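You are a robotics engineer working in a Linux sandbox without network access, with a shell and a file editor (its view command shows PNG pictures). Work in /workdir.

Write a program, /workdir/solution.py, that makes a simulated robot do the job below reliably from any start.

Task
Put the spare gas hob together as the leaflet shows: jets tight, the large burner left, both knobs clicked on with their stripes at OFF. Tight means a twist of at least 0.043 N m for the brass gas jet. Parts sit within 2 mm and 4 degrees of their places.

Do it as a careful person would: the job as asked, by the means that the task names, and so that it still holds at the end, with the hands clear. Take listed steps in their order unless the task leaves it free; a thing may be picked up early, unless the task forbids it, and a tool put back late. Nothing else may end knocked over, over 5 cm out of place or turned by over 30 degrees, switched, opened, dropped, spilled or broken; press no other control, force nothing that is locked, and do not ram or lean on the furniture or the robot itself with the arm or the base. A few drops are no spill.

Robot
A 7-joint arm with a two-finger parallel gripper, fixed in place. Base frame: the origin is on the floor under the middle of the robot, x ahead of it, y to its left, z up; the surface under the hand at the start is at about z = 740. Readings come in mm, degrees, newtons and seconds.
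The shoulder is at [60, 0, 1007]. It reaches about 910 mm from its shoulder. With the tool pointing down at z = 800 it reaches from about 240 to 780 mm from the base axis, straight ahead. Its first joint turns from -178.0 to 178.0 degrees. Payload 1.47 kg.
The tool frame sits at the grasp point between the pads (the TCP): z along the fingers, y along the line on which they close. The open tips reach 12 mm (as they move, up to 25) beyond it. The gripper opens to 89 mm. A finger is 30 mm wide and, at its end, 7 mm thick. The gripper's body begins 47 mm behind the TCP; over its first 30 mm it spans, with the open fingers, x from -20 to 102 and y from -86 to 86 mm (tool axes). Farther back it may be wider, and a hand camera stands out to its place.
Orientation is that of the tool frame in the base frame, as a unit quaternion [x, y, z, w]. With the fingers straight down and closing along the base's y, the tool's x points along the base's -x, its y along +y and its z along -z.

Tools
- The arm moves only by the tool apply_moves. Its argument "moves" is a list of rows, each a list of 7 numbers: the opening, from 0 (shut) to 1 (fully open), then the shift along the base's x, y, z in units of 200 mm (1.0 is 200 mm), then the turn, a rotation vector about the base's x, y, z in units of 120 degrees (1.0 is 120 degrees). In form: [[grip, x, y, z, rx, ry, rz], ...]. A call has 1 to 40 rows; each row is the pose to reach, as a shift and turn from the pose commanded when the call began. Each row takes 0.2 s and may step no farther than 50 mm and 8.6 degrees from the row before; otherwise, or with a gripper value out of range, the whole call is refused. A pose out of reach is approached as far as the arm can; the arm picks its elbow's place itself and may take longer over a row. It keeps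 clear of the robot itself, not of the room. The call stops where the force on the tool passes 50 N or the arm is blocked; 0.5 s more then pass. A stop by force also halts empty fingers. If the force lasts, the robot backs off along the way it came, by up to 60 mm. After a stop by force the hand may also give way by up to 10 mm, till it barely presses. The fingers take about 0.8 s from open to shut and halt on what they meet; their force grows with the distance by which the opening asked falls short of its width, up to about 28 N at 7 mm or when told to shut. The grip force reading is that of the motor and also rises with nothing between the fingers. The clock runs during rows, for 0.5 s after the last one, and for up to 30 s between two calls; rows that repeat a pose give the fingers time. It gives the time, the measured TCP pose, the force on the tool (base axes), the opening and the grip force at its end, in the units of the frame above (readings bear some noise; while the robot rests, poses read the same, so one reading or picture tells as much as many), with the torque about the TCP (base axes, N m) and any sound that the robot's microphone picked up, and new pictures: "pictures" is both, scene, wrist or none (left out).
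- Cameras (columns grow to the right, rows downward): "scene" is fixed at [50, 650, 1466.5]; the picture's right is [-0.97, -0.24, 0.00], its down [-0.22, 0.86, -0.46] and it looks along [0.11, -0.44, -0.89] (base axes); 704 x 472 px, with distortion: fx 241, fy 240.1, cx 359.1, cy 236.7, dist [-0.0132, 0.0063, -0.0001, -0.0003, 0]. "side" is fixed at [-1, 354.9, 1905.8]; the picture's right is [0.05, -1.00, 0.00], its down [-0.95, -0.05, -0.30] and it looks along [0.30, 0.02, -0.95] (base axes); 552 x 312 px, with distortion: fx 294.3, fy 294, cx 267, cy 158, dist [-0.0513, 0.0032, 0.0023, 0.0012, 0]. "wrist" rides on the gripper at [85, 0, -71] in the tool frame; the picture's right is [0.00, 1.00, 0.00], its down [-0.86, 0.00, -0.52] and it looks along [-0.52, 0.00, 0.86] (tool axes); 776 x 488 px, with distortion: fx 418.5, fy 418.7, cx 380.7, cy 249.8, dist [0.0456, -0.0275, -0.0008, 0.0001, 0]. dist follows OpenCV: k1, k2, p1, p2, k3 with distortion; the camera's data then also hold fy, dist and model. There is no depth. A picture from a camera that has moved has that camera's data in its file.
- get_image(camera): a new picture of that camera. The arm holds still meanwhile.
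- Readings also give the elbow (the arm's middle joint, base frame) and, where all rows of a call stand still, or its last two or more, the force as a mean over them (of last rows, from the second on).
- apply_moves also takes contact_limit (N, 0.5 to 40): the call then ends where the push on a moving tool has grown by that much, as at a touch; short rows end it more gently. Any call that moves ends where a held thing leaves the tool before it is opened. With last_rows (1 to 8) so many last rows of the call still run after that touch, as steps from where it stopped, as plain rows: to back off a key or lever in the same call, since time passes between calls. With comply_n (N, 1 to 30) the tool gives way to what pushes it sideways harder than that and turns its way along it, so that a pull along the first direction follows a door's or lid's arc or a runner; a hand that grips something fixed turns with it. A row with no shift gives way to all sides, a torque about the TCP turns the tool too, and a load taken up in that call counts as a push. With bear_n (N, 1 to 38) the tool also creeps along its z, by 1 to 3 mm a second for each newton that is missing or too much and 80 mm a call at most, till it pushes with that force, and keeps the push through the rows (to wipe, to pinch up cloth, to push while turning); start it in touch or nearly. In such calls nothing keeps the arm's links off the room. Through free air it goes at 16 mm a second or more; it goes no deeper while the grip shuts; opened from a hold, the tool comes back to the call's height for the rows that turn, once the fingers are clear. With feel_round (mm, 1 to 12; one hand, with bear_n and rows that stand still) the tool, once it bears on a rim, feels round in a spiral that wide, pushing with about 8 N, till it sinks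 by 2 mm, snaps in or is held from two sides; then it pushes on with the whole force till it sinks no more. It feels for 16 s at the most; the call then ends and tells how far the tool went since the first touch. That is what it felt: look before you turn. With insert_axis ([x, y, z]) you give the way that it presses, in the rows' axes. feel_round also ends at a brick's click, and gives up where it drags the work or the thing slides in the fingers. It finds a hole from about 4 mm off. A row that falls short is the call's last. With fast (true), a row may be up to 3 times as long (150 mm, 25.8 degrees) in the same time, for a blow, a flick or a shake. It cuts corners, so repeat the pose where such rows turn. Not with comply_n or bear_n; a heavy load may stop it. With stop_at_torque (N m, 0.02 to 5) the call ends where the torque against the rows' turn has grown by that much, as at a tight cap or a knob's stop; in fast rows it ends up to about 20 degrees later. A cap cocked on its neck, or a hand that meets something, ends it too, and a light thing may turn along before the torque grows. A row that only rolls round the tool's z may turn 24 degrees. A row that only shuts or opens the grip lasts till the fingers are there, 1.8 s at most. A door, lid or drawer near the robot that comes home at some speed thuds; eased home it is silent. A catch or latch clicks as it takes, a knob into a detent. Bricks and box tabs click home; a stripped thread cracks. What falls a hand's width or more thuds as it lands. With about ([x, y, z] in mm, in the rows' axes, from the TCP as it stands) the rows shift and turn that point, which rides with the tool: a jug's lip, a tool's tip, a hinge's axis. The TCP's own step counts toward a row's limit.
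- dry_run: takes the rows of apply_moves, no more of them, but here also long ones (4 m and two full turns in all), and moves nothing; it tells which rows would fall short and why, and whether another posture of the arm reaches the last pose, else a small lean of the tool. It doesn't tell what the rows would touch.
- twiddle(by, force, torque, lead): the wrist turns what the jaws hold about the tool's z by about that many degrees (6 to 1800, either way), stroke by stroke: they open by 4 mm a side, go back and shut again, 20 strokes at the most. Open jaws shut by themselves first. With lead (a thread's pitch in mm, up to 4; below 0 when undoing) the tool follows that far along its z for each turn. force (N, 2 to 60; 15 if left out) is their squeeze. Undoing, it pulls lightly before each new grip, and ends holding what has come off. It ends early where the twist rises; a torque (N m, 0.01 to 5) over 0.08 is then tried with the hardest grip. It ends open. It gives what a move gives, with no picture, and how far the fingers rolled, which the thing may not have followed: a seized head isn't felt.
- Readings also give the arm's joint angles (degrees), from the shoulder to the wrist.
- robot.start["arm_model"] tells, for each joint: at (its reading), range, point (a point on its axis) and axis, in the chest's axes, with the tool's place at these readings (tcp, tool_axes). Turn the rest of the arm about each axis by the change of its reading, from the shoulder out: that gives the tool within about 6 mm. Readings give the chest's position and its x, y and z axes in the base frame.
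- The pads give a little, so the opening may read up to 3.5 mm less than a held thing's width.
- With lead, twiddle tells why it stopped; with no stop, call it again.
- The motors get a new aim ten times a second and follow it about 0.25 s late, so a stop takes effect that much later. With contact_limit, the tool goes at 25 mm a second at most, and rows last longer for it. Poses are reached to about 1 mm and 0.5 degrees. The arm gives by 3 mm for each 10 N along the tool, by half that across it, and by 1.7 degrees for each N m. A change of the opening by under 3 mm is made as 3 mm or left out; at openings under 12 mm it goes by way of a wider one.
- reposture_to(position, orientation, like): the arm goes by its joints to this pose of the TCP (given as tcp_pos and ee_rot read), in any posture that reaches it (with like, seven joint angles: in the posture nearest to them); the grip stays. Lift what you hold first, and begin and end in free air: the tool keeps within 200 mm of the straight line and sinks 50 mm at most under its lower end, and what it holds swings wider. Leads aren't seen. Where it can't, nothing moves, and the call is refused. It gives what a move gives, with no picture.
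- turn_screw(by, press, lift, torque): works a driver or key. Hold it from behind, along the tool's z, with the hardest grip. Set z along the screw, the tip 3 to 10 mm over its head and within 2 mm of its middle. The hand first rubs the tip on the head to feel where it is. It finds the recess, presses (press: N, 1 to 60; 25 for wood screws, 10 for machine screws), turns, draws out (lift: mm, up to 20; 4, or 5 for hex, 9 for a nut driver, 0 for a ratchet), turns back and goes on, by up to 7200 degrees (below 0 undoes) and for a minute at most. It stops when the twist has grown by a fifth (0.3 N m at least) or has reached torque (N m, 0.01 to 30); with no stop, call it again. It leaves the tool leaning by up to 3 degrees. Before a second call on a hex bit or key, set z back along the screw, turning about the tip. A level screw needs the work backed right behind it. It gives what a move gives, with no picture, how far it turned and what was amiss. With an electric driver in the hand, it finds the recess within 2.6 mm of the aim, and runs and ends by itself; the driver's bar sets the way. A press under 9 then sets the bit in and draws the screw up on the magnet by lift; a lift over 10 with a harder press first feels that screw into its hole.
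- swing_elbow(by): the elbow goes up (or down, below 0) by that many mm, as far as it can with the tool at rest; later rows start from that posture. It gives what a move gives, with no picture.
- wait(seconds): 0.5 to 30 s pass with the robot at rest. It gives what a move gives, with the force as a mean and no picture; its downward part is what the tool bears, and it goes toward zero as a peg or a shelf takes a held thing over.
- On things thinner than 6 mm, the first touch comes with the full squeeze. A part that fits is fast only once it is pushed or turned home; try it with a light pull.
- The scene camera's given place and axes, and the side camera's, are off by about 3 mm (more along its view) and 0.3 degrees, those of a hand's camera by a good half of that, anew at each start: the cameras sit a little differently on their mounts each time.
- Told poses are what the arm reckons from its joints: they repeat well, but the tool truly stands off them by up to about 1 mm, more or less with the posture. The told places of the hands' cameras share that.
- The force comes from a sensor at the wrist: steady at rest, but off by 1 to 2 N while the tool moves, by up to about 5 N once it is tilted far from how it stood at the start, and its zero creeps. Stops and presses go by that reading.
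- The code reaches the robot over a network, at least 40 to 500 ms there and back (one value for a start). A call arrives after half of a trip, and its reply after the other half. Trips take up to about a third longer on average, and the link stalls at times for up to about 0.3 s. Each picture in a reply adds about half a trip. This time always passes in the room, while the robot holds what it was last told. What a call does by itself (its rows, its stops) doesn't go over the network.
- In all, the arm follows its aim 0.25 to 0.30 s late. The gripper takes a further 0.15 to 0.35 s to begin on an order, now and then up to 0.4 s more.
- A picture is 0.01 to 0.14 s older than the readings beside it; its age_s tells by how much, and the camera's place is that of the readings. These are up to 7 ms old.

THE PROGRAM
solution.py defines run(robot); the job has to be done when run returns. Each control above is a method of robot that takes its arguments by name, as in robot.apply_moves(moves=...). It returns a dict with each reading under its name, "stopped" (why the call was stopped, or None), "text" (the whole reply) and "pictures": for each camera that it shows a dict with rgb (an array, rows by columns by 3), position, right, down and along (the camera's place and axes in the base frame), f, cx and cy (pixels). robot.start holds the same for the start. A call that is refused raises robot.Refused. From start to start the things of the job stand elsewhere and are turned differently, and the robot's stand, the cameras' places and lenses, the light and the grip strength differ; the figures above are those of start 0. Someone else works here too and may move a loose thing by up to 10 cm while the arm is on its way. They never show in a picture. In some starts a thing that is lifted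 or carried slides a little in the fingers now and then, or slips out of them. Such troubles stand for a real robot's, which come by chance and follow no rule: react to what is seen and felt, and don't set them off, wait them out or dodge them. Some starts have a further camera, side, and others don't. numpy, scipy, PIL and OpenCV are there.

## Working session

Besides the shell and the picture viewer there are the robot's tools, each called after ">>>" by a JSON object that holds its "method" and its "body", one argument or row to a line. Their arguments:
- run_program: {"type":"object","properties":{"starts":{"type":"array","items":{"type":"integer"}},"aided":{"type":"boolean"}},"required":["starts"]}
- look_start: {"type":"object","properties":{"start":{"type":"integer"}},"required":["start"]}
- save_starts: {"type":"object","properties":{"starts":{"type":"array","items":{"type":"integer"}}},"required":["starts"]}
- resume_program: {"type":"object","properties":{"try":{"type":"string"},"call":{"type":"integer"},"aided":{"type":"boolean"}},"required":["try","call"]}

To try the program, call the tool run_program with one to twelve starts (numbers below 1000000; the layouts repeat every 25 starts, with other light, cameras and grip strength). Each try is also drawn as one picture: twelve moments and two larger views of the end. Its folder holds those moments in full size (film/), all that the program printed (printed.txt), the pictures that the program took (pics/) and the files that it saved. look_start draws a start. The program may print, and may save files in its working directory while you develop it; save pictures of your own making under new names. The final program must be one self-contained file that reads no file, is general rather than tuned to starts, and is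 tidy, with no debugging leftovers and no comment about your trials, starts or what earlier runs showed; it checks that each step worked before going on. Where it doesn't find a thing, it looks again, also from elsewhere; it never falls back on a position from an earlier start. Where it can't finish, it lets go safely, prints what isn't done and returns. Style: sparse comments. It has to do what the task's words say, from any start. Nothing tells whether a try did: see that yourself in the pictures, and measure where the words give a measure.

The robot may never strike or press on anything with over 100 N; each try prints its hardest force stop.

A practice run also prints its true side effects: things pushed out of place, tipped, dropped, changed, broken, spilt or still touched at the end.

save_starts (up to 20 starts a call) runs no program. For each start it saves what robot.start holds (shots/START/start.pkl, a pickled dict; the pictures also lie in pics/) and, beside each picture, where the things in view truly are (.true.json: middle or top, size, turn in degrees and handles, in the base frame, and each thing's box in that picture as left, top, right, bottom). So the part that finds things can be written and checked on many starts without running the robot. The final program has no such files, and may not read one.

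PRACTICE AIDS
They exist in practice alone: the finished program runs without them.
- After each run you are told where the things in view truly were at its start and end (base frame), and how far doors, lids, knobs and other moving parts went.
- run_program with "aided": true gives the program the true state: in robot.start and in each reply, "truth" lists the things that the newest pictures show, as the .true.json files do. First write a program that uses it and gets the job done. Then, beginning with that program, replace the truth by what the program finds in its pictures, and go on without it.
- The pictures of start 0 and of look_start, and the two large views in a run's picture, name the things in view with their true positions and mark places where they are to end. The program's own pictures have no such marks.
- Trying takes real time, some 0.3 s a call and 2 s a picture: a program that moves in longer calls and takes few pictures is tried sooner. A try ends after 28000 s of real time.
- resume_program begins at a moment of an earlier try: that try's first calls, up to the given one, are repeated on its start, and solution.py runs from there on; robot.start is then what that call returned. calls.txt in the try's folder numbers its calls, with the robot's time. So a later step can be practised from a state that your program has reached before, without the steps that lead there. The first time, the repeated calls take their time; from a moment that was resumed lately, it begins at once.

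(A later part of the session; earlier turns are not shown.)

```bash
cd /workdir && cat src/d_hob.py src/e_parts.py src/dev.py
```

```text
def box(shape, res, yaw, x0, x1, y0, y1):
    """Mask of a box in a frame turned by yaw, on a kernel of this half size."""
    x, y = np.meshgrid(*[np.arange(-shape, shape + 1) * res] * 2)
    c, s = along(yaw)[:2]
    u, v = c * x + s * y, c * y - s * x
    return (u >= x0) & (u <= x1) & (v >= y0) & (v <= y1)


def guess_hob(views):
    """The pale slab on the red table that faces the robot."""
    res, best = 6., (.3, None)
    x0, x1, y0, y1 = HOB_BODY
    maps = []
    for view in views:
        rgb, seen, points = view.plan(vec(550, 0, HOB_TOP), (600, 950), res)
        m = materials(rgb)
        maps.append((m['steel'] * seen, m['red'] * seen, seen))
    pale, red, seen = np.sum(maps, 0)
    pale, red = pale / np.maximum(seen, 1), red / np.maximum(seen, 1)
    away = points - SHOULDER
    facing, distance = bearing(away.T).T - 90, norm(away[..., :2])
    for yaw in range(-165, -14, 3):
        inside = box(48, res, yaw, x0, x1, y0, y1)
        round_it = box(48, res, yaw, x0 - 40, x1 + 40, y0 - 40, y1 + 15) & ~inside
        score = convolve(pale - red, inside / inside.sum()) * ramp(convolve(red, round_it / round_it.sum()), 0, 1) ** .5
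        score *= (abs(wrap(facing - yaw)) < 35) & (distance > 400) & (distance < 850)
        i = np.unravel_index(score.argmax(), score.shape)
        if score[i] > best[0]:
            best = score[i], Pose(points[i], Rz(yaw))
    return best[1]


def ink(rgb, res):
    """How much darker than the enamel round it each point is, and that enamel's brightness."""
    light = blur(rgb.mean(-1), .2 / res + .3)
    enamel = cv2.morphologyEx(light, cv2.MORPH_CLOSE, np.ones((int(4.4 / res) | 1,) * 2))
    return 1 - light / (enamel + 1), enamel


def search_words(view, hob):
    """The hob's pose from its four printed words, when it is known only roughly."""
    res, best = 1., (2.2, None)
    rgb, seen, points = view.plan(hob.p + hob.R @ vec(0, -50, .7), (290, 200), res, hob.R)
    dark, enamel = ink(rgb, res)
    pale = cv2.erode(materials(blur(rgb, 2))['steel'] * seen, np.ones((9, 9)))
    marks = np.minimum(dark, .3) * pale
    found = {}
    for length in {w for _, w in WORDS}:
        word = box(26, res, 0, 2 - length / 2, length / 2 - 2, -3, 3)
        margin = box(26, res, 0, -length / 2 - 6, length / 2 + 6, -11, 11) & ~box(26, res, 0, -length / 2 - 1, length / 2 + 1, -6, 6)
        found[length] = np.clip(convolve(marks, word / word.sum() - 2 * margin / margin.sum()) / .14, 0, 1)
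    for yaw in np.arange(-20, 20.1, 1.):
        score = 0
        for place, length in WORDS:
            shift = np.c_[np.eye(2), -(Rz(yaw) @ place)[:2] / res]
            score = score + cv2.warpAffine(found[length], shift, found[length].shape[::-1])
        score = blur(score, 1)
        i = np.unravel_index(score.argmax(), score.shape)
        if score[i] > best[0]:
            best = score[i], Pose(at_height(points[i], HOB_TOP), hob.R @ Rz(yaw))
    return best[1]


def read_words(view, hob):
    """(view, place on the hob, pixel) for each word that is wholly in sight near its place."""
    sightings = []
    for place, length in WORDS:
        middle = hob.p + hob.R @ place
        for margin, floor in ((8, .1), (3, .03)):
            rgb, seen, points = view.plan(middle, (length / 2 + margin, 3.5 + margin), .2, hob.R)
            dark, enamel = ink(rgb, .2)
            weight = np.maximum(dark - floor, 0)
            if dark.max() < .2:
                break
            middle = (points * weight[..., None]).sum((0, 1)) / weight.sum()
        else:
            spread = np.sqrt(np.average(((points - middle) @ hob.R)[..., :2] ** 2, (0, 1), weight))
            whole = abs(spread[0] / length - .29) < .025 and 1.7 < spread[1] < 2.6
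            if whole and seen.all() and enamel.min() > .55 * enamel.max():
                sightings.append((view, vec(*place), view.project(middle)))
    return sightings


def fit_hob(sightings, hob, fix=None):
    """The hob's pose that explains the sightings; with fix, the camera's mounting error too."""
    def moved(x):
        return Pose(hob.p + vec(x[0], x[1], 0), hob.R @ Rz(x[2]))

    def misses(x):
        pose, out = moved(x), []
        for view, place, pixel in sightings:
            if fix is not None:
                view.mount(x[3:])
            point = pose.p + pose.R @ place
            out.append((view.project(point) - pixel) * norm(point - view.eye) / view.data['f'])
        return np.array(out)

    def cost(x):
        off = misses(x).ravel()
        return np.r_[off / (1 + (off / .6) ** 2) ** .25, x[2] * .02, x[3:6] * .1, x[6:]]

    x = least_squares(cost, np.r_[0, 0, 0, fix if fix is not None else []]).x
    return moved(x), x[3:], norm(misses(x))


# An outline is a table of edge points: place, outward normal, how far the wall drops from that
# edge where it looks the same as the top, and +1 or -1 where outside is the brighter or darker side.
def circle(radius, z, drop=0., sign=0.):
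    normals = np.array([along(a) for a in np.linspace(0, 360, int(16 + 1.5 * radius), endpoint=False)])
    return np.c_[normals * radius + UP * z, normals, np.tile([drop, sign], (len(normals), 1))]


def edge(start, end, z, drop=0., sign=0.):
    """A straight edge with the outside on its right."""
    start, end = vec(*start, z), vec(*end, z)
    length = norm(end - start)
    row = np.r_[np.cross(end - start, UP) / length, drop, sign]
    return np.array([np.r_[start + t * (end - start), row] for t in np.linspace(0, 1, 2 + int(length / 3))])


def four_ways(*outlines):
    rows = np.vstack(outlines)
    return np.vstack([np.c_[rows[:, :3] @ Rz(a).T, rows[:, 3:6] @ Rz(a).T, rows[:, 6:]] for a in (0, 90, 180, 270)])


# seat: height of the fitted part's foot over the hob; width: what the fingers hold;
# circles and bands (material, radii): how it looks in the plane at height `face`.
Part = namedtuple('Part', 'name height seat width face circles bands outline')


def crown(name, radius):
    return Part(name, 18, 18, 2 * radius, 18, (radius, 13.3), (('crown', 15, radius - 2), ('-crown', radius + 3, radius + 7)),
                np.vstack([circle(radius, 18), circle(13.3, 18)]))


def cap(name, radius):
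    return Part(name, 15, 30, 2 * radius, 13, (radius,), (('grey', 0, radius - 3),), circle(radius, 13.5, 7, 1))


JET = Part('jet', 18, 0, 14, 7, (), (('brass', 0, 6), ('-brass', 13, 19)), np.vstack([circle(5.2, 18), circle(7, 15.5)]))
TUBE = Part('mixing tube', 26, 0, 26, 26, (13, 7.75), (('steel', 9, 12), ('-gold', 15, 19)),
            np.vstack([circle(13, 26), circle(7.75, 26, 0, 1)]))
RING = Part('drip ring', 15, 0, 3, 2, (13.75,), (('steel', 17, 38),), np.vstack([circle(56, 15, 0, -1), circle(13.75, 2)]))
LARGE_CROWN, SMALL_CROWN = crown('large crown', 29), crown('small crown', 21)
LARGE_CAP, SMALL_CAP = cap('large cap', 30), cap('small cap', 22)
SUPPORT = Part('pan support', 56, 0, 8, 7, (), (), four_ways(
    edge((75, -70), (75, -22), 10, 10, 1), edge((75, 22), (75, 70), 10, 10, 1),
    edge((67, 55), (67, 22), 10, 10, 1), edge((67, -22), (67, -55), 10, 10, 1),
    edge((36, -4), (52, -4), 55.5, 9, 1), edge((52, 4), (36, 4), 55.5, 9, 1), edge((34.5, 2), (34.5, -2), 55.5, 9, 1)))
KNOB = Part('knob', 27, 2, 12, 27, (), (), np.vstack([
    circle(17.7, 11, 7, 1), edge((3.5, -1.5), (14.5, -1.5), 27, 0, -1), edge((14.5, 1.5), (3.5, 1.5), 27, 0, -1),
    edge((4.5, -1.5), (13.5, -1.5), 27, 0, -1), edge((13.5, 1.5), (4.5, 1.5), 27, 0, -1),
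    edge((2.5, .6), (2.5, -.6), 27, 0, -1), edge((15.5, -.6), (15.5, .6), 27, 0, -1)]))
KNOB_FROM_AFAR = KNOB._replace(face=14, bands=(('black', 0, 15), ('-black', 23, 28)))


def round_score(part, rgb, seen, m):
    score = np.min([circle_support(rgb, seen, r) for r in part.circles], 0) if part.circles else 1.
    for material, r0, r1 in part.bands:
        score = score * band_mean(1 - m[material[1:]] if material[0] == '-' else m[material], seen, r0, r1)
    return score


def masked_mean(image, seen, mask, least=.6):
    return convolve(image * seen, mask) / np.maximum(convolve(seen, mask), least * mask.sum())


def knob_score(rgb, seen, m, yaw):
    light = rgb.mean(-1)
    stripe = convolve(light * m['grey'] * seen, box(17, 1., yaw, 4, 14, -1.01, 1.01) / 22)
    bar = [box(17, 1., yaw, *b) for b in ((2, 14, 3, 5), (2, 14, -5, -3), (-14, 0, -4, 4))]
    beside = np.max([convolve(light + 200 * (m['red'] + 1 - seen), b / b.sum()) for b in bar], 0)
    return ramp((stripe - beside) / (stripe + beside + 20), 0, .7)


def support_score(rgb, seen, m, yaw):
    def square(half):
        return box(62, 2., yaw, -half, half, -half, half)
    bars = masked_mean(m['black'], seen, square(74) & ~square(68))
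    gaps = [1 - masked_mean(m['black'], seen, mask) for mask in (square(86) & ~square(80), square(61) & ~square(50))]
    return bars * gaps[0] * gaps[1]


def spot(view, part, centre, half):
    """Likely poses, as (score, pose), of a part that stands at centre's height within half of it."""
    res = 2. if part is SUPPORT else 1.
    rgb, seen, points = view.plan(centre + UP * part.face, half, res)
    m = materials(rgb)
    if part is KNOB or part is SUPPORT:
        yaws, rate = (np.arange(0, 360, 12), knob_score) if part is KNOB else (np.arange(0, 90, 4), support_score)
        scores = np.array([rate(rgb, seen, m, yaw) for yaw in yaws])
        score, yaw = scores.max(0), yaws[scores.argmax(0)]
    else:
        score = round_score(part, rgb, seen, m)
        yaw = np.zeros(score.shape)
    if centre[2] < HOB_TOP - 20:
        score = score * ramp(band_mean(m['red'], seen, 0, 70), .03, .15)
    score = blur(score, .5)
    return [(score[i], Pose(points[i] - UP * part.face, Rz(yaw[i]))) for i in peaks(score, 25, .25)[:6]]


def fit_outline(view, outline, pose, give, spans=(3., 1.5, 1.)):
    """Moves pose till the outline lies on the picture's edges.

    give: rows of (shift, turn) by which it may well be off. Returns the pose and the share of points that fit.
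    """
    def moved(x):
        step = x @ give
        return Pose(pose.p + step[:3], turn(step[3:]) @ pose.R)

    x, share = np.zeros(len(give)), 0.
    for span in spans:
        now = moved(x)
        normals = outline[:, 3:6] @ now.R.T
        faces_us = ((view.eye - now.p - outline[:, :3] @ now.R.T) * normals).sum(1) > 0
        local = outline[:, :3] - np.outer(outline[:, 6] * faces_us, UP)
        points = now.p + local @ now.R.T
        pixels = view.project(points)
        tangent = view.project(points + np.cross(now.R[:, 2], normals) * .5) - pixels
        across = np.c_[tangent[:, 1], -tangent[:, 0]] / (norm(tangent)[:, None] + 1e-9)
        across *= np.sign(((view.project(points + normals * .5) - pixels) * across).sum(1))[:, None]
        scale = view.data['f'] / norm(points - view.eye)
        offsets = np.arange(-span - .4, span + .41, .1)
        rgb, seen = view.sample(pixels[:, None] + (across * scale[:, None])[:, None] * offsets[:, None])
        level = np.sqrt(rgb + 10)
        change, offsets = level[:, 8:] - level[:, :-8], offsets[4:-4]
        strength = norm(change) * (change.sum(-1) * outline[:, 7:] >= 0)
        best = (strength * np.exp(-.5 * (offsets / span) ** 2)).argmax(1)
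        seen = seen.all(1)
        sharp = seen & (strength[np.arange(len(best)), best] > .55) & (abs(offsets[best]) < span - .05)
        if sharp.sum() < 10:
            return pose, 0.
        goal = pixels + across * (scale * offsets[best])[:, None]

        def misses(x):
            then = moved(x)
            return (((view.project(then.p + local @ then.R.T) - goal) * across).sum(1) / scale)[sharp]

        x = least_squares(lambda x: np.r_[misses(x), .3 * x], x, loss='cauchy', f_scale=span / 4).x
        share = (abs(misses(x)) < .6).sum() / max(seen.sum(), .55 * len(seen))
    return moved(x), share


def on_level(part):
    """How a part that stands on a level surface may be off."""
    return np.diag([5., 5, 0, 0, 0, 8])[[0, 1, 5] if part is KNOB or part is SUPPORT else [0, 1]]


def brass_middle(view, p, clear=13):
    for _ in range(3):
        rgb, seen, points = view.plan(p, 15, .25)
        yellow = np.log((rgb[..., 1] + 6) / (rgb[..., 2] + 6))
        off = norm(points - p)
        level = max(.7 * np.percentile(yellow[off < 13], 92), .3)
        weight = ramp(yellow, level - .08, level + .08) * (off < 14) * seen
        if weight.sum() < 800 or not seen[off < clear].all():
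            return None
        p = (points * weight[..., None]).sum((0, 1)) / weight.sum()
    return p


def standing_jet(view, foot):
    """Pose of a jet that shows its pierced nozzle or its bore to the camera, else None."""
    pose, share = fit_outline(view, JET.outline, Pose(foot, np.eye(3)), on_level(JET), (1.5, 1., .7))
    rgb, _, points = view.plan(pose.p + UP * 18, 5, .2)
    light, r = rgb.mean(-1), norm(points - pose.p - UP * 18)
    light = light / np.median(light[(r > 3.6) & (r < 4.8)])
    if np.percentile(light[r < 2.3], 80) < .5:
        return Pose(pose.p + UP * 18, turn([180, 0, 0]))
    if share > .55 and light[r < 1].min() < .8 and light[(r > 2) & (r < 4.4)].std() < .15:
        return pose
    return None


def lying_jet(view, middle):
    """Pose of a jet on its side, from its streaks, its groove and the ribs at its bore end, else None."""
    def light(points):
        return np.log(view.sample(view.project(points))[0].mean(-1) + 30)

    points = view.plan(middle + UP * 5, 7, .2)[2]
    gy, gx = np.gradient(blur(light(points), 1)[..., None], axis=(0, 1))
    yaws = np.radians(np.arange(0, 180, 2))
    streaks = abs(gy * np.cos(yaws) - gx * np.sin(yaws)) - abs(gx * np.cos(yaws) + gy * np.sin(yaws))
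    R = Rz(2. * streaks[norm(points - middle - UP * 5) < 6.5].mean(0).argmax())
    x, a = np.meshgrid(np.arange(-50, 51) * .2, np.radians(np.arange(-50, 50.1, 1.5)))
    skin = light(middle + np.dstack([x, 7 * np.sin(a), 7 * np.cos(a)]) @ R.T)
    profile = skin.mean(0, keepdims=True)
    dip = (cv2.morphologyEx(profile, cv2.MORPH_CLOSE, np.ones((1, 15))) - profile)[0]
    groove = 32 + dip[32:69].argmax()
    ribs = []
    for start in (groove + 8, groove - 27):
        line = skin[:, start:start + 20].mean(1)
        ribs.append(abs(np.fft.rfft((line - line.mean()) * np.hanning(len(line)), 240))[19:28].max())
    lead = np.log(ribs[0] / ribs[1])
    if abs(lead) < .5 or dip[groove] < .04:
        return None
    bore_way = R[:, 0] * np.sign(lead)
    return Pose(middle + R[:, 0] * x[0, groove] + bore_way * 8.3, Rz(bearing(bore_way)) @ turn([0, -90, 0]))


def measure(view, part, pose):
    """The exact pose of a part that was spotted in a close picture, or None if it is no such part."""
    if part is JET:
        middle = brass_middle(view, pose.p + UP * 7)
        if middle is None:
            return None
        sight = (view.eye - middle) / (view.eye[2] - middle[2])
        return standing_jet(view, at_height(middle + sight * 6, pose.p[2])) or lying_jet(view, middle)
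    pose, share = fit_outline(view, part.outline, pose, on_level(part))
    return pose if share > (.45 if part is SUPPORT else .7) else None


# ---- development hooks, not part of the final program
import pickle, sys, traceback, functools, time as _time
_LOG = open('log.txt', 'w'); _S = dict(n=0, pic=0, job=None, T=[], t=0)
def log(*a): print(*a, file=_LOG, flush=True)
def _r(x, k=1): return np.round(np.asarray(x, float), k).tolist()
def _where():
    names = [f.name for f in traceback.extract_stack() if f.name not in ('w', 'call', '_snap2', 'snap', '_run_code', '_run_module_as_main', '<module>', 'send', '_where', '<genexpr>', '<listcomp>', 'run', 'fit')]
    return '.'.join(names[-3:])
_KNOWN = ('time', 'tcp_pos', 'ee_rot', 'force:', 'moment', 'width', 'grasp_force', 'joint angles', 'elbow', 'chest', 'joints allow', 'mean force')
class Proxy:
    def __init__(s, r): s._r = r; s.start = r.start; s.Refused = r.Refused
    def __getattr__(s, name):
        def call(**kw):
            _S['n'] += 1
            try: r = getattr(s._r, name)(**kw)
            except Exception as e: log(_S['n'], name, 'REFUSED', e); raise
            if name == 'get_image':
                _S['T'] = r.get('truth', []); _S['pic'] += 1; j = _S['job']; im = dict(r['pictures'][kw['camera']])
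                im['rgb'] = cv2.imencode('.png', np.ascontiguousarray(im['rgb']))[1]
                pickle.dump(dict(im=im, hand=tuple(j.arm.measured), w=j.arm.width, fix=j.fix, hob=j.hob and tuple(j.hob), T=_S['T'], where=_where(),
                                 held=j.held and (j.held.part.name, j.held.p, j.held.R), fitted=[(p.name, q) for p, q in j.fitted]), open(f"v{_S['n']:04d}.pkl", 'wb'))
                log(_S['n'], 'PIC', _where())
            else:
                ex = [t for t in r['text'].split('\n') if not t.startswith(_KNOWN)]
                ex = ' '.join(ex).replace("the force on the tool changed by as much as was asked; the commanded pose now lies on the row's line, as far along as the tool got", 'TOUCH').replace('; the commanded pose is now the measured one', '')
                _S['t'] = r['time']
                log(_S['n'], _where() if name == 'apply_moves' else name, 't', r['time'], r['tcp_pos'], 'F', r['force'], 'Mz', r['moment'][2], 'w', r['width'], 'q', np.round(r['joint angles']).astype(int).tolist(), ex)
            return r
        return call
def _true(part, p, T=None):
    T = [t for t in T or _S['T'] if part.name.split()[-1] == t['name'].split()[-1]]
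    return min(T, key=lambda t: norm(vec(*t['centre']) - p)) if T else None
def _vs(part, pose):
    c = pose.p + pose.R[:, 2] * part.height / 2; t = _true(part, c)
    return '' if t is None else f"err {_r(c - t['centre'])} true tilt {t['tilt']} yaw {t['yaw']} mine {bearing(pose.R[:, 0]):.1f}"
def _hook(name, f):
    old = getattr(Job, name)
    @functools.wraps(old)
    def w(self, *a, **k):
        try: out = old(self, *a, **k)
        except (Trouble, GaveUp) as e:
            if not getattr(e, 'told', 0): e.told = 1; log('!!', name, e)
            raise
        try: t = f(self, out, *a, **k)
        except Exception as e: t = 'hook failed ' + repr(e)
        if t is not None: log('##', name, t)
        return out
    setattr(Job, name, w)
def _hob(j):
    T = [t for t in _S['T'] if t['name'] == 'spare gas hob']
    s = f'{_r(j.hob.p)} {j.back - 90:.2f}'
    if T: R = Rz(T[0]['yaw']); s += f" err {_r((j.hob.p - at_height(T[0]['centre'], 790) - R @ [-11.2, 30.9, 0])[:2])} {wrap(j.back - 90 - T[0]['yaw']):.2f}"
    return s
_hook('locate_hob', lambda j, o: f'{o} {_hob(j)}')
_hook('calibrate', lambda j, o: f'{_r(j.fix, 2)} {_hob(j)}')
_hook('track_hob', lambda j, o, v: f'{o} {len(read_words(v, j.hob))} {_hob(j)}')
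_hook('advance', lambda *a: None); _hook('recover', lambda *a: None); _hook('is_fast', lambda j, o: o)
_hook('hob_unmoved', lambda j, o, v: None if o else f'{o} {len(read_words(v, j.hob))}')
_hook('examine', lambda j, o, part, p, *a, **k: f'{part.name} at {_r(j.in_hob_frame(p), 0)} -> ' + ('None' if not o else f'{_r(o[0].p)} up {o[0].R[2, 2]:.0f} {_vs(part, o[0])}'))
_hook('choose_grasp', lambda j, o, part, *a: f'twist {wrap(heading_of(o.R) - azimuth(o.p)):.0f} pitch {np.degrees(np.arcsin(o.R[2, 0])):.0f} roll {np.degrees(np.arcsin(o.R[2, 1])):.0f} slack {slack(*o):.0f} intr {j.intrusion(o, part.width + 12):.0f}')
def _inhand(j, o, v):
    h, share = o; p, R = v.hand; t = _true(h.part, p, getattr(v, 'T', None))
    s = f'{h.part.name} shift {_r(h.p - j.held.p)} tilt {rotvec(h.R @ j.held.R.T)[1]:.1f} share {share:.2f}'
    if t: s += f" TRUE shift {_r(R.T @ (t['centre'] - p) - j.held.p - j.held.R[:, 2] * h.part.height / 2)} tilt {t['tilt']}"
    return s
_hook('in_hand', _inhand)
_hook('lower_home', lambda j, o, *a: f'short {o:.1f}')
def _sits(j, o, part, side):
    pl = j.place_of(part, side); t = _true(part, pl.p + UP * part.height / 2)
    return f"{part.name} {side} {o} " + ('' if not t else f"{_vs(part, pl)} z {t['foot_top_z']}")
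_hook('sits_right', _sits)
_hook('fit', lambda j, o, part, side: f"DONE {part.name} {side} setbacks {j.setbacks} t {_S['t']} cpu {_time.process_time():.0f}")
_init = Job.__init__
def _new(self, robot): _S['job'] = self; _init(self, robot)
Job.__init__ = _new
_run = run
def run(robot):
    _run(Proxy(robot)); print('calls', _S['n'], 'pictures', _S['pic'], 'time', _S['t'])
_snap = Job.snap
def _snap2(self):
    v = _snap(self); v.T = _S['T']; return v
Job.snap = _snap2
```

>>> {"method": "run_program", "body": {
  "starts": [11,12,13,14,15,5,6,26,54,85,108,127],
  "aided": true
}}

```text
start 11: the program ran to its end; ended at 1115 s after 683 calls; force stops 0; side effects: none; picture: runs/021_start11/film.png
truly, at the start (base frame, mm): spare gas hob middle [631.0, 76.0, 770.0], turned -96.0 degrees; mixing tube middle [436.0, -135.0, 753.0], turned 45.0 degrees; steel drip ring middle [482.0, -248.0, 747.0], turned -74.0 degrees; large burner crown middle [533.0, -392.0, 749.0], turned 147.0 degrees; large burner cap middle [404.0, -397.0, 748.0], turned -64.0 degrees; iron pan support middle [763.0, -270.0, 768.0], turned -77.0 degrees; mixing tube middle [510.0, 329.0, 753.0], turned -87.0 degrees; steel drip ring middle [509.0, 426.0, 747.0], turned 90.0 degrees; small burner crown middle [509.0, 555.0, 749.0], turned 14.0 degrees; small burner cap middle [407.0, 615.0, 748.0], turned -151.0 degrees; iron pan support middle [747.0, 488.0, 768.0], turned -40.0 degrees; brass gas jet middle [431.0, 243.0, 747.0], turned -73.0 degrees; black gas knob middle [390.0, 11.0, 753.0], turned 47.0 degrees; brass gas jet middle [463.0, 125.0, 747.0], turned 140.0 degrees; black gas knob middle [433.0, 321.0, 753.0], turned 137.0 degrees
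truly, at the end (base frame, mm): spare gas hob middle [631.0, 76.0, 770.0], turned -96.0 degrees; mixing tube middle [652.0, -4.0, 803.0], turned 67.0 degrees; steel drip ring middle [653.0, -4.0, 797.0], turned -43.0 degrees; large burner crown middle [671.0, 171.0, 817.0], turned -158.0 degrees; large burner cap middle [671.0, 171.0, 828.0], turned -15.0 degrees; iron pan support middle [652.0, -3.0, 818.0], turned -96.0 degrees; mixing tube middle [671.0, 171.0, 803.0], turned -108.0 degrees; steel drip ring middle [672.0, 171.0, 797.0], turned 62.0 degrees; small burner crown middle [652.0, -4.0, 817.0], turned -38.0 degrees; small burner cap middle [651.0, -4.0, 828.0], turned 148.0 degrees; iron pan support middle [671.0, 171.0, 818.0], turned -96.0 degrees; black gas knob middle [535.0, 9.0, 805.0], turned -96.0 degrees; black gas knob middle [554.0, 184.0, 805.0], turned -96.0 degrees; gas hob leaflet middle [910.0, 99.0, 873.0], turned -89.0 degrees
calls 683 pictures 170 time 1114.8

start 12: the program ran to its end; ended at 1238 s after 787 calls; force stops 0; side effects: none; picture: runs/021_start12/film.png
truly, at the start (base frame, mm): spare gas hob middle [442.0, 477.0, 770.0], turned -43.0 degrees; mixing tube middle [181.0, 439.0, 753.0], turned 137.0 degrees; steel drip ring middle [605.0, 206.0, 747.0], turned -52.0 degrees; large burner crown middle [678.0, 11.0, 749.0], turned 63.0 degrees; large burner cap middle [588.0, 60.0, 748.0], turned 58.0 degrees; iron pan support middle [770.0, 324.0, 768.0], turned 8.0 degrees; mixing tube middle [244.0, 419.0, 753.0], turned 140.0 degrees; steel drip ring middle [183.0, 603.0, 747.0], turned -49.0 degrees; small burner crown middle [75.0, 745.0, 749.0], turned 114.0 degrees; small burner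 cap middle [51.0, 658.0, 748.0], turned 174.0 degrees; iron pan support middle [257.0, 788.0, 768.0], turned 176.0 degrees; brass gas jet middle [389.0, 300.0, 747.0], turned -80.0 degrees; black gas knob middle [420.0, 234.0, 753.0], turned -23.0 degrees; brass gas jet middle [327.0, 304.0, 747.0], turned -20.0 degrees; black gas knob middle [127.0, 496.0, 753.0], turned 147.0 degrees
truly, at the end (base frame, mm): spare gas hob middle [442.0, 477.0, 770.0], turned -43.0 degrees; mixing tube middle [390.0, 568.0, 803.0], turned 135.0 degrees; steel drip ring middle [519.0, 447.0, 797.0], turned -41.0 degrees; large burner crown middle [391.0, 568.0, 817.0], turned 122.0 degrees; large burner cap middle [392.0, 568.0, 828.0], turned 112.0 degrees; iron pan support middle [519.0, 447.0, 818.0], turned 47.0 degrees; mixing tube middle [519.0, 446.0, 803.0], turned 125.0 degrees; steel drip ring middle [390.0, 568.0, 797.0], turned -55.0 degrees; small burner crown middle [518.0, 446.0, 817.0], turned 66.0 degrees; small burner cap middle [519.0, 447.0, 828.0], turned 128.0 degrees; iron pan support middle [390.0, 568.0, 818.0], turned 137.0 degrees; brass gas jet middle [391.0, 567.0, 799.0], turned 159.0 degrees; black gas knob middle [438.0, 360.0, 805.0], turned -43.0 degrees; brass gas jet middle [519.0, 446.0, 799.0], turned 141.0 degrees; black gas knob middle [310.0, 481.0, 805.0], turned -43.0 degrees; gas hob leaflet middle [669.0, 697.0, 873.0], turned -47.0 degrees
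the mixing tube has slid in the fingers; trying again
stopped in row 1: the held thing left the tool; the commanded pose is now the measured one; trying again
the drip ring has slid in the fingers; trying again
stopped in row 2: the held thing left the tool; the commanded pose is now the measured one; trying again
stopped in row 1: the held thing left the tool; the commanded pose is now the measured one; trying again
stopped in row 1: the held thing left the tool; the commanded pose is now the measured one; trying again
the drip ring has slid in the fingers; trying again
the pan support has slid in the fingers; trying again
calls 787 pictures 187 time 1237.9

start 13: the program ran to its end; ended at 977 s after 441 calls; force stops 0; side effects: none; picture: runs/021_start13/film.png
truly, at the start (base frame, mm): spare gas hob middle [652.0, 7.0, 770.0], turned -90.0 degrees; mixing tube middle [476.0, 76.0, 753.0], turned 67.0 degrees; steel drip ring middle [525.0, -283.0, 747.0], turned 113.0 degrees; large burner crown middle [722.0, -491.0, 749.0], turned 73.0 degrees; large burner cap middle [509.0, -418.0, 748.0], turned -29.0 degrees; iron pan support middle [724.0, -311.0, 768.0], turned -177.0 degrees; mixing tube middle [497.0, -27.0, 753.0], turned -49.0 degrees; steel drip ring middle [452.0, 310.0, 747.0], turned 161.0 degrees; small burner crown middle [688.0, 256.0, 749.0], turned -90.0 degrees; small burner cap middle [566.0, 282.0, 748.0], turned 171.0 degrees; iron pan support middle [797.0, 427.0, 768.0], turned 29.0 degrees; brass gas jet middle [426.0, 121.0, 747.0], turned 172.0 degrees; black gas knob middle [490.0, -97.0, 753.0], turned 12.0 degrees; brass gas jet middle [491.0, 189.0, 747.0], turned -176.0 degrees; black gas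 knob middle [423.0, 196.0, 753.0], turned -125.0 degrees
truly, at the end (base frame, mm): spare gas hob middle [652.0, 7.0, 770.0], turned -90.0 degrees; mixing tube middle [683.0, 106.0, 803.0], turned 75.0 degrees; steel drip ring middle [683.0, -69.0, 797.0], turned 137.0 degrees; large burner crown middle [684.0, 106.0, 817.0], turned 120.0 degrees; large burner cap middle [684.0, 106.0, 828.0], turned 24.0 degrees; iron pan support middle [681.0, -70.0, 818.0], turned 180.0 degrees; mixing tube middle [683.0, -70.0, 803.0], turned -45.0 degrees; steel drip ring middle [682.0, 105.0, 797.0], turned 134.0 degrees; small burner crown middle [683.0, -70.0, 817.0], turned -118.0 degrees; small burner cap middle [682.0, -70.0, 828.0], turned 135.0 degrees; iron pan support middle [682.0, 107.0, 818.0], turned 0.0 degrees; brass gas jet middle [682.0, -70.0, 799.0], turned 70.0 degrees; black gas knob middle [564.0, -70.0, 805.0], turned -90.0 degrees; brass gas jet middle [682.0, 106.0, 799.0], turned 88.0 degrees; black gas knob middle [564.0, 106.0, 805.0], turned -90.0 degrees; gas hob leaflet middle [952.0, 95.0, 873.0], turned -90.0 degrees
calls 441 pictures 102 time 976.5

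start 14: the program ran to its end; ended at 957 s after 532 calls; force stops 0; side effects: none; picture: runs/021_start14/film.png
truly, at the start (base frame, mm): spare gas hob middle [492.0, 434.0, 770.0], turned -47.0 degrees; mixing tube middle [305.0, 377.0, 753.0], turned -13.0 degrees; steel drip ring middle [493.0, 116.0, 747.0], turned -157.0 degrees; large burner crown middle [726.0, 92.0, 749.0], turned 32.0 degrees; large burner cap middle [696.0, -33.0, 748.0], turned -105.0 degrees; iron pan support middle [753.0, 274.0, 768.0], turned 127.0 degrees; mixing tube middle [239.0, 370.0, 753.0], turned -176.0 degrees; steel drip ring middle [160.0, 533.0, 747.0], turned -23.0 degrees; small burner crown middle [49.0, 782.0, 749.0], turned 175.0 degrees; small burner cap middle [132.0, 679.0, 748.0], turned 47.0 degrees; iron pan support middle [295.0, 664.0, 768.0], turned -34.0 degrees; brass gas jet middle [397.0, 303.0, 747.0], turned 44.0 degrees; black gas knob middle [366.0, 261.0, 753.0], turned -21.0 degrees; brass gas jet middle [268.0, 306.0, 747.0], turned 7.0 degrees; black gas knob middle [247.0, 445.0, 753.0], turned -60.0 degrees
truly, at the end (base frame, mm): spare gas hob middle [492.0, 434.0, 770.0], turned -47.0 degrees; mixing tube middle [566.0, 397.0, 803.0], turned -33.0 degrees; steel drip ring middle [566.0, 397.0, 797.0], turned -134.0 degrees; large burner crown middle [448.0, 527.0, 817.0], turned 71.0 degrees; large burner cap middle [448.0, 527.0, 828.0], turned -25.0 degrees; iron pan support middle [567.0, 398.0, 818.0], turned 133.0 degrees; mixing tube middle [447.0, 526.0, 803.0], turned -169.0 degrees; steel drip ring middle [448.0, 527.0, 797.0], turned -48.0 degrees; small burner crown middle [566.0, 397.0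, 817.0], turned 114.0 degrees; small burner cap middle [566.0, 398.0, 828.0], turned 1.0 degrees; iron pan support middle [447.0, 526.0, 818.0], turned -47.0 degrees; black gas knob middle [480.0, 317.0, 805.0], turned -47.0 degrees; black gas knob middle [360.0, 447.0, 805.0], turned -48.0 degrees; gas hob leaflet middle [599.0, 741.0, 873.0], turned -40.0 degrees
the jet is no longer where it was; trying again
the drip ring has slid in the fingers; trying again
the large cap does not go down on its seat; trying again
calls 532 pictures 123 time 956.6

start 15: the program ran to its end; ended at 915 s after 498 calls; force stops 0; side effects: none; picture: runs/021_start15/film.png
truly, at the start (base frame, mm): spare gas hob middle [674.0, 111.0, 770.0], turned -94.0 degrees; mixing tube middle [509.0, -2.0, 753.0], turned 5.0 degrees; steel drip ring middle [469.0, -168.0, 747.0], turned -96.0 degrees; large burner crown middle [584.0, -261.0, 749.0], turned 142.0 degrees; large burner cap middle [483.0, -325.0, 748.0], turned -133.0 degrees; iron pan support middle [721.0, -254.0, 768.0], turned -94.0 degrees; mixing tube middle [468.0, 183.0, 753.0], turned -177.0 degrees; steel drip ring middle [520.0, 459.0, 747.0], turned 37.0 degrees; small burner crown middle [581.0, 584.0, 749.0], turned -84.0 degrees; small burner cap middle [451.0, 631.0, 748.0], turned 76.0 degrees; iron pan support middle [777.0, 479.0, 768.0], turned -47.0 degrees; brass gas jet middle [460.0, 40.0, 747.0], turned 86.0 degrees; black gas knob middle [444.0, -26.0, 753.0], turned -105.0 degrees; brass gas jet middle [400.0, 132.0, 747.0], turned 24.0 degrees; black gas knob middle [485.0, 310.0, 753.0], turned 34.0 degrees
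truly, at the end (base frame, mm): spare gas hob middle [674.0, 111.0, 770.0], turned -94.0 degrees; mixing tube middle [698.0, 32.0, 803.0], turned 11.0 degrees; steel drip ring middle [698.0, 33.0, 797.0], turned -68.0 degrees; large burner crown middle [712.0, 208.0, 817.0], turned -174.0 degrees; large burner cap middle [713.0, 208.0, 828.0], turned -79.0 degrees; iron pan support middle [698.0, 32.0, 818.0], turned -94.0 degrees; mixing tube middle [711.0, 208.0, 803.0], turned 176.0 degrees; steel drip ring middle [712.0, 208.0, 797.0], turned 9.0 degrees; small burner crown middle [698.0, 33.0, 817.0], turned -130.0 degrees; small burner cap middle [698.0, 32.0, 828.0], turned 36.0 degrees; iron pan support middle [712.0, 208.0, 818.0], turned -94.0 degrees; brass gas jet middle [698.0, 32.0, 799.0], turned 68.0 degrees; black gas knob middle [580.0, 41.0, 805.0], turned -95.0 degrees; brass gas jet middle [711.0, 207.0, 799.0], turned 102.0 degrees; black gas knob middle [594.0, 216.0, 805.0], turned -94.0 degrees; gas hob leaflet middle [941.0, 54.0, 873.0], turned -85.0 degrees
calls 498 pictures 122 time 915.3

start 5: the program ran to its end; ended at 869 s after 469 calls; force stops 0; side effects: none; picture: runs/021_start5/film.png
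truly, at the start (base frame, mm): spare gas hob middle [536.0, 422.0, 770.0], turned -43.0 degrees; mixing tube middle [423.0, 285.0, 753.0], turned -63.0 degrees; steel drip ring middle [591.0, 72.0, 747.0], turned 124.0 degrees; large burner crown middle [707.0, -45.0, 749.0], turned 173.0 degrees; large burner cap middle [722.0, 152.0, 748.0], turned 124.0 degrees; iron pan support middle [816.0, 266.0, 768.0], turned -51.0 degrees; mixing tube middle [467.0, 123.0, 753.0], turned 74.0 degrees; steel drip ring middle [169.0, 502.0, 747.0], turned 129.0 degrees; small burner crown middle [217.0, 748.0, 749.0], turned -169.0 degrees; small burner cap middle [177.0, 678.0, 748.0], turned 45.0 degrees; iron pan support middle [324.0, 642.0, 768.0], turned -45.0 degrees; brass gas jet middle [355.0, 258.0, 747.0], turned -143.0 degrees; black gas knob middle [530.0, 168.0, 753.0], turned 104.0 degrees; brass gas jet middle [415.0, 160.0, 747.0], turned -156.0 degrees; black gas knob middle [272.0, 403.0, 753.0], turned -144.0 degrees
truly, at the end (base frame, mm): spare gas hob middle [536.0, 422.0, 770.0], turned -43.0 degrees; mixing tube middle [484.0, 512.0, 803.0], turned -50.0 degrees; steel drip ring middle [612.0, 392.0, 797.0], turned 151.0 degrees; large burner crown middle [485.0, 513.0, 817.0], turned -132.0 degrees; large burner cap middle [485.0, 513.0, 828.0], turned 161.0 degrees; iron pan support middle [613.0, 391.0, 818.0], turned -43.0 degrees; mixing tube middle [612.0, 392.0, 803.0], turned 63.0 degrees; steel drip ring middle [485.0, 512.0, 797.0], turned 100.0 degrees; small burner crown middle [612.0, 392.0, 817.0], turned 148.0 degrees; small burner cap middle [612.0, 392.0, 828.0], turned 1.0 degrees; iron pan support middle [484.0, 512.0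, 818.0], turned -43.0 degrees; brass gas jet middle [484.0, 512.0, 799.0], turned 137.0 degrees; black gas knob middle [532.0, 306.0, 805.0], turned -43.0 degrees; brass gas jet middle [612.0, 392.0, 799.0], turned 143.0 degrees; black gas knob middle [403.0, 426.0, 805.0], turned -43.0 degrees; gas hob leaflet middle [668.0, 678.0, 873.0], turned -48.0 degrees
calls 469 pictures 108 time 868.9

start 6: the program ran to its end; ended at 1120 s after 596 calls; force stops 0; side effects: none; picture: runs/021_start6/film.png
truly, at the start (base frame, mm): spare gas hob middle [507.0, 449.0, 770.0], turned -45.0 degrees; mixing tube middle [326.0, 279.0, 753.0], turned -161.0 degrees; steel drip ring middle [560.0, 88.0, 747.0], turned 135.0 degrees; large burner crown middle [596.0, 197.0, 749.0], turned 44.0 degrees; large burner cap middle [665.0, -18.0, 748.0], turned -36.0 degrees; iron pan support middle [783.0, 173.0, 768.0], turned -74.0 degrees; mixing tube middle [270.0, 445.0, 753.0], turned 68.0 degrees; steel drip ring middle [138.0, 550.0, 747.0], turned 68.0 degrees; small burner crown middle [168.0, 724.0, 749.0], turned -131.0 degrees; small burner cap middle [292.0, 592.0, 748.0], turned 70.0 degrees; iron pan support middle [348.0, 787.0, 768.0], turned -24.0 degrees; brass gas jet middle [369.0, 250.0, 747.0], turned -33.0 degrees; black gas knob middle [486.0, 158.0, 753.0], turned 142.0 degrees; brass gas jet middle [441.0, 245.0, 747.0], turned -26.0 degrees; black gas knob middle [313.0, 366.0, 753.0], turned -94.0 degrees; gas hob leaflet middle [718.0, 611.0, 873.0], turned -40.0 degrees
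truly, at the end (base frame, mm): spare gas hob middle [507.0, 448.0, 770.0], turned -45.0 degrees; mixing tube middle [584.0, 416.0, 803.0], turned -168.0 degrees; steel drip ring middle [583.0, 416.0, 797.0], turned 164.0 degrees; large burner crown middle [458.0, 540.0, 817.0], turned 77.0 degrees; large burner cap middle [459.0, 540.0, 828.0], turned 4.0 degrees; iron pan support middle [583.0, 416.0, 818.0], turned -45.0 degrees; mixing tube middle [458.0, 540.0, 803.0], turned 59.0 degrees; steel drip ring middle [458.0, 541.0, 797.0], turned 39.0 degrees; small burner crown middle [583.0, 415.0, 817.0], turned -174.0 degrees; small burner cap middle [583.0, 416.0, 828.0], turned 40.0 degrees; iron pan support middle [458.0, 540.0, 818.0], turned -45.0 degrees; brass gas jet middle [583.0, 415.0, 799.0], turned 122.0 degrees; black gas knob middle [486.0, 158.0, 753.0], turned 142.0 degrees; brass gas jet middle [458.0, 539.0, 799.0], turned 155.0 degrees; black gas knob middle [375.0, 456.0, 805.0], turned -45.0 degrees
the knob is not to be found
Not done: the right knob
calls 596 pictures 149 time 1119.4

start 26: the program ran to its end; ended at 994 s after 475 calls; force stops 0; side effects: none; picture: runs/021_start26/film.png
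truly, at the start (base frame, mm): spare gas hob middle [424.0, 423.0, 770.0], turned -45.0 degrees; mixing tube middle [257.0, 330.0, 753.0], turned -179.0 degrees; steel drip ring middle [566.0, 147.0, 747.0], turned -39.0 degrees; large burner crown middle [670.0, -52.0, 749.0], turned -146.0 degrees; large burner cap middle [589.0, -1.0, 748.0], turned -32.0 degrees; iron pan support middle [752.0, 221.0, 768.0], turned -32.0 degrees; mixing tube middle [13.0, 651.0, 753.0], turned -105.0 degrees; steel drip ring middle [95.0, 584.0, 747.0], turned -45.0 degrees; small burner crown middle [-58.0, 665.0, 749.0], turned -144.0 degrees; small burner cap middle [25.0, 486.0, 748.0], turned -44.0 degrees; iron pan support middle [207.0, 728.0, 768.0], turned 13.0 degrees; brass gas jet middle [308.0, 304.0, 747.0], turned 24.0 degrees; black gas knob middle [370.0, 196.0, 753.0], turned 120.0 degrees; brass gas jet middle [432.0, 195.0, 747.0], turned -134.0 degrees; black gas knob middle [139.0, 406.0, 753.0], turned 143.0 degrees
truly, at the end (base frame, mm): spare gas hob middle [424.0, 423.0, 770.0], turned -45.0 degrees; mixing tube middle [500.0, 390.0, 803.0], turned 166.0 degrees; steel drip ring middle [500.0, 390.0, 797.0], turned -14.0 degrees; large burner crown middle [375.0, 515.0, 817.0], turned -83.0 degrees; large burner cap middle [376.0, 515.0, 828.0], turned 27.0 degrees; iron pan support middle [500.0, 390.0, 818.0], turned -45.0 degrees; mixing tube middle [375.0, 514.0, 803.0], turned -83.0 degrees; steel drip ring middle [376.0, 514.0, 797.0], turned -74.0 degrees; small burner crown middle [500.0, 390.0, 817.0], turned 157.0 degrees; small burner cap middle [501.0, 390.0, 828.0], turned -52.0 degrees; iron pan support middle [375.0, 514.0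, 818.0], turned -44.0 degrees; black gas knob middle [417.0, 306.0, 805.0], turned -45.0 degrees; black gas knob middle [292.0, 430.0, 805.0], turned -45.0 degrees; gas hob leaflet middle [644.0, 639.0, 873.0], turned -47.0 degrees
calls 475 pictures 111 time 993.7

start 54: the program ran to its end; ended at 940 s after 464 calls; force stops 0; side effects: none; picture: runs/021_start54/film.png
truly, at the start (base frame, mm): spare gas hob middle [449.0, 476.0, 770.0], turned -45.0 degrees; mixing tube middle [439.0, 242.0, 753.0], turned -6.0 degrees; steel drip ring middle [555.0, 162.0, 747.0], turned -40.0 degrees; large burner crown middle [723.0, 45.0, 749.0], turned -127.0 degrees; large burner cap middle [612.0, 56.0, 748.0], turned -39.0 degrees; iron pan support middle [693.0, 269.0, 768.0], turned 117.0 degrees; mixing tube middle [256.0, 447.0, 753.0], turned 45.0 degrees; steel drip ring middle [177.0, 655.0, 747.0], turned -31.0 degrees; small burner crown middle [-56.0, 711.0, 749.0], turned -87.0 degrees; small burner cap middle [91.0, 774.0, 748.0], turned -173.0 degrees; iron pan support middle [260.0, 820.0, 768.0], turned -39.0 degrees; brass gas jet middle [308.0, 335.0, 747.0], turned -144.0 degrees; black gas knob middle [402.0, 197.0, 753.0], turned 137.0 degrees; brass gas jet middle [316.0, 392.0, 747.0], turned -161.0 degrees; black gas knob middle [197.0, 469.0, 753.0], turned 95.0 degrees
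truly, at the end (base frame, mm): spare gas hob middle [449.0, 476.0, 770.0], turned -45.0 degrees; mixing tube middle [525.0, 444.0, 803.0], turned 6.0 degrees; steel drip ring middle [526.0, 444.0, 797.0], turned -16.0 degrees; large burner crown middle [400.0, 567.0, 817.0], turned -73.0 degrees; large burner cap middle [400.0, 568.0, 828.0], turned 14.0 degrees; iron pan support middle [526.0, 443.0, 818.0], turned 135.0 degrees; mixing tube middle [400.0, 567.0, 803.0], turned 39.0 degrees; steel drip ring middle [401.0, 568.0, 797.0], turned -51.0 degrees; small burner crown middle [525.0, 443.0, 817.0], turned -143.0 degrees; small burner cap middle [525.0, 443.0, 828.0], turned 143.0 degrees; iron pan support middle [400.0, 567.0, 818.0], turned -45.0 degrees; brass gas jet middle [525.0, 443.0, 799.0], turned 117.0 degrees; black gas knob middle [442.0, 359.0, 805.0], turned -45.0 degrees; brass gas jet middle [400.0, 567.0, 799.0], turned 132.0 degrees; black gas knob middle [317.0, 483.0, 805.0], turned -45.0 degrees; gas hob leaflet middle [657.0, 662.0, 873.0], turned -47.0 degrees
calls 464 pictures 110 time 940.2

start 85: the program ran to its end; ended at 842 s after 478 calls; force stops 0; side effects: none; picture: runs/021_start85/film.png
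truly, at the start (base frame, mm): spare gas hob middle [479.0, -387.0, 770.0], turned -135.0 degrees; mixing tube middle [258.0, -543.0, 753.0], turned -123.0 degrees; steel drip ring middle [143.0, -453.0, 747.0], turned 111.0 degrees; large burner crown middle [179.0, -781.0, 749.0], turned 135.0 degrees; large burner cap middle [15.0, -619.0, 748.0], turned 61.0 degrees; iron pan support middle [312.0, -696.0, 768.0], turned -32.0 degrees; mixing tube middle [705.0, -254.0, 753.0], turned -5.0 degrees; steel drip ring middle [552.0, -58.0, 747.0], turned -135.0 degrees; small burner crown middle [637.0, 13.0, 749.0], turned -168.0 degrees; small burner cap middle [696.0, 125.0, 748.0], turned 150.0 degrees; iron pan support middle [792.0, -118.0, 768.0], turned -17.0 degrees; brass gas jet middle [225.0, -279.0, 747.0], turned 1.0 degrees; black gas knob middle [266.0, -359.0, 753.0], turned -158.0 degrees; brass gas jet middle [315.0, -295.0, 747.0], turned -63.0 degrees; black gas knob middle [343.0, -230.0, 753.0], turned 41.0 degrees
truly, at the end (base frame, mm): spare gas hob middle [479.0, -387.0, 770.0], turned -135.0 degrees; mixing tube middle [571.0, -340.0, 803.0], turned -85.0 degrees; steel drip ring middle [444.0, -464.0, 797.0], turned 140.0 degrees; large burner crown middle [570.0, -339.0, 817.0], turned -177.0 degrees; large burner cap middle [570.0, -339.0, 828.0], turned 121.0 degrees; iron pan support middle [445.0, -462.0, 818.0], turned -45.0 degrees; mixing tube middle [444.0, -463.0, 803.0], turned -41.0 degrees; steel drip ring middle [571.0, -340.0, 797.0], turned -163.0 degrees; small burner crown middle [445.0, -462.0, 817.0], turned 140.0 degrees; small burner cap middle [445.0, -462.0, 828.0], turned 104.0 degrees; iron pan support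 middle [570.0, -338.0, 818.0], turned -46.0 degrees; brass gas jet middle [445.0, -463.0, 799.0], turned 49.0 degrees; black gas knob middle [362.0, -379.0, 805.0], turned -135.0 degrees; black gas knob middle [487.0, -255.0, 805.0], turned -135.0 degrees; gas hob leaflet middle [696.0, -581.0, 873.0], turned -139.0 degrees
calls 478 pictures 110 time 841.8

start 108: the program ran to its end; ended at 863 s after 470 calls; force stops 0; side effects: none; picture: runs/021_start108/film.png
truly, at the start (base frame, mm): spare gas hob middle [449.0, 419.0, 770.0], turned -47.0 degrees; mixing tube middle [361.0, 255.0, 753.0], turned 17.0 degrees; steel drip ring middle [584.0, 139.0, 747.0], turned -60.0 degrees; large burner crown middle [731.0, 65.0, 749.0], turned 53.0 degrees; large burner cap middle [611.0, -35.0, 748.0], turned 117.0 degrees; iron pan support middle [799.0, 280.0, 768.0], turned -178.0 degrees; mixing tube middle [262.0, 273.0, 753.0], turned 167.0 degrees; steel drip ring middle [136.0, 507.0, 747.0], turned -40.0 degrees; small burner crown middle [47.0, 619.0, 749.0], turned 95.0 degrees; small burner cap middle [94.0, 782.0, 748.0], turned 17.0 degrees; iron pan support middle [247.0, 699.0, 768.0], turned 180.0 degrees; brass gas jet middle [374.0, 195.0, 747.0], turned 94.0 degrees; black gas knob middle [414.0, 163.0, 753.0], turned -73.0 degrees; brass gas jet middle [407.0, 230.0, 747.0], turned -35.0 degrees; black gas knob middle [191.0, 423.0, 753.0], turned -140.0 degrees
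truly, at the end (base frame, mm): spare gas hob middle [449.0, 419.0, 770.0], turned -47.0 degrees; mixing tube middle [523.0, 382.0, 803.0], turned 24.0 degrees; steel drip ring middle [524.0, 382.0, 797.0], turned -32.0 degrees; large burner crown middle [403.0, 512.0, 817.0], turned 103.0 degrees; large burner cap middle [403.0, 512.0, 828.0], turned 162.0 degrees; iron pan support middle [524.0, 383.0, 818.0], turned -137.0 degrees; mixing tube middle [403.0, 511.0, 803.0], turned -175.0 degrees; steel drip ring middle [404.0, 511.0, 797.0], turned -65.0 degrees; small burner crown middle [523.0, 383.0, 817.0], turned 44.0 degrees; small burner cap middle [523.0, 383.0, 828.0], turned -31.0 degrees; iron pan support middle [403.0, 511.0, 818.0], turned 133.0 degrees; brass gas jet middle [523.0, 383.0, 799.0], turned 124.0 degrees; black gas knob middle [437.0, 302.0, 805.0], turned -48.0 degrees; black gas knob middle [317.0, 431.0, 805.0], turned -47.0 degrees; gas hob leaflet middle [640.0, 610.0, 873.0], turned -49.0 degrees
calls 470 pictures 113 time 863.2

start 127: the program ran to its end; ended at 911 s after 478 calls; force stops 0; side effects: none; picture: runs/021_start127/film.png
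truly, at the start (base frame, mm): spare gas hob middle [526.0, 422.0, 770.0], turned -45.0 degrees; mixing tube middle [317.0, 298.0, 753.0], turned 3.0 degrees; steel drip ring middle [622.0, 79.0, 747.0], turned 6.0 degrees; large burner crown middle [746.0, -1.0, 749.0], turned 103.0 degrees; large burner cap middle [674.0, -62.0, 748.0], turned -133.0 degrees; iron pan support middle [834.0, 186.0, 768.0], turned -80.0 degrees; mixing tube middle [367.0, 352.0, 753.0], turned 38.0 degrees; steel drip ring middle [188.0, 488.0, 747.0], turned 50.0 degrees; small burner crown middle [153.0, 602.0, 749.0], turned -82.0 degrees; small burner cap middle [152.0, 795.0, 748.0], turned -29.0 degrees; iron pan support middle [321.0, 630.0, 768.0], turned -39.0 degrees; brass gas jet middle [417.0, 248.0, 747.0], turned -10.0 degrees; black gas knob middle [453.0, 197.0, 753.0], turned 117.0 degrees; brass gas jet middle [397.0, 323.0, 747.0], turned 11.0 degrees; black gas knob middle [291.0, 419.0, 753.0], turned -25.0 degrees
truly, at the end (base frame, mm): spare gas hob middle [526.0, 422.0, 770.0], turned -45.0 degrees; mixing tube middle [603.0, 389.0, 803.0], turned -10.0 degrees; steel drip ring middle [602.0, 389.0, 797.0], turned 33.0 degrees; large burner crown middle [478.0, 513.0, 817.0], turned 155.0 degrees; large burner cap middle [479.0, 514.0, 828.0], turned -121.0 degrees; iron pan support middle [602.0, 389.0, 818.0], turned -45.0 degrees; mixing tube middle [478.0, 513.0, 803.0], turned 41.0 degrees; steel drip ring middle [477.0, 513.0, 797.0], turned 26.0 degrees; small burner crown middle [602.0, 389.0, 817.0], turned -128.0 degrees; small burner cap middle [603.0, 390.0, 828.0], turned -77.0 degrees; iron pan support middle [477.0, 513.0, 818.0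], turned -45.0 degrees; brass gas jet middle [602.0, 389.0, 799.0], turned 141.0 degrees; black gas knob middle [519.0, 305.0, 805.0], turned -45.0 degrees; brass gas jet middle [477.0, 513.0, 799.0], turned 153.0 degrees; black gas knob middle [394.0, 429.0, 805.0], turned -45.0 degrees; gas hob leaflet middle [680.0, 662.0, 873.0], turned -48.0 degrees
calls 478 pictures 115 time 911.0
```

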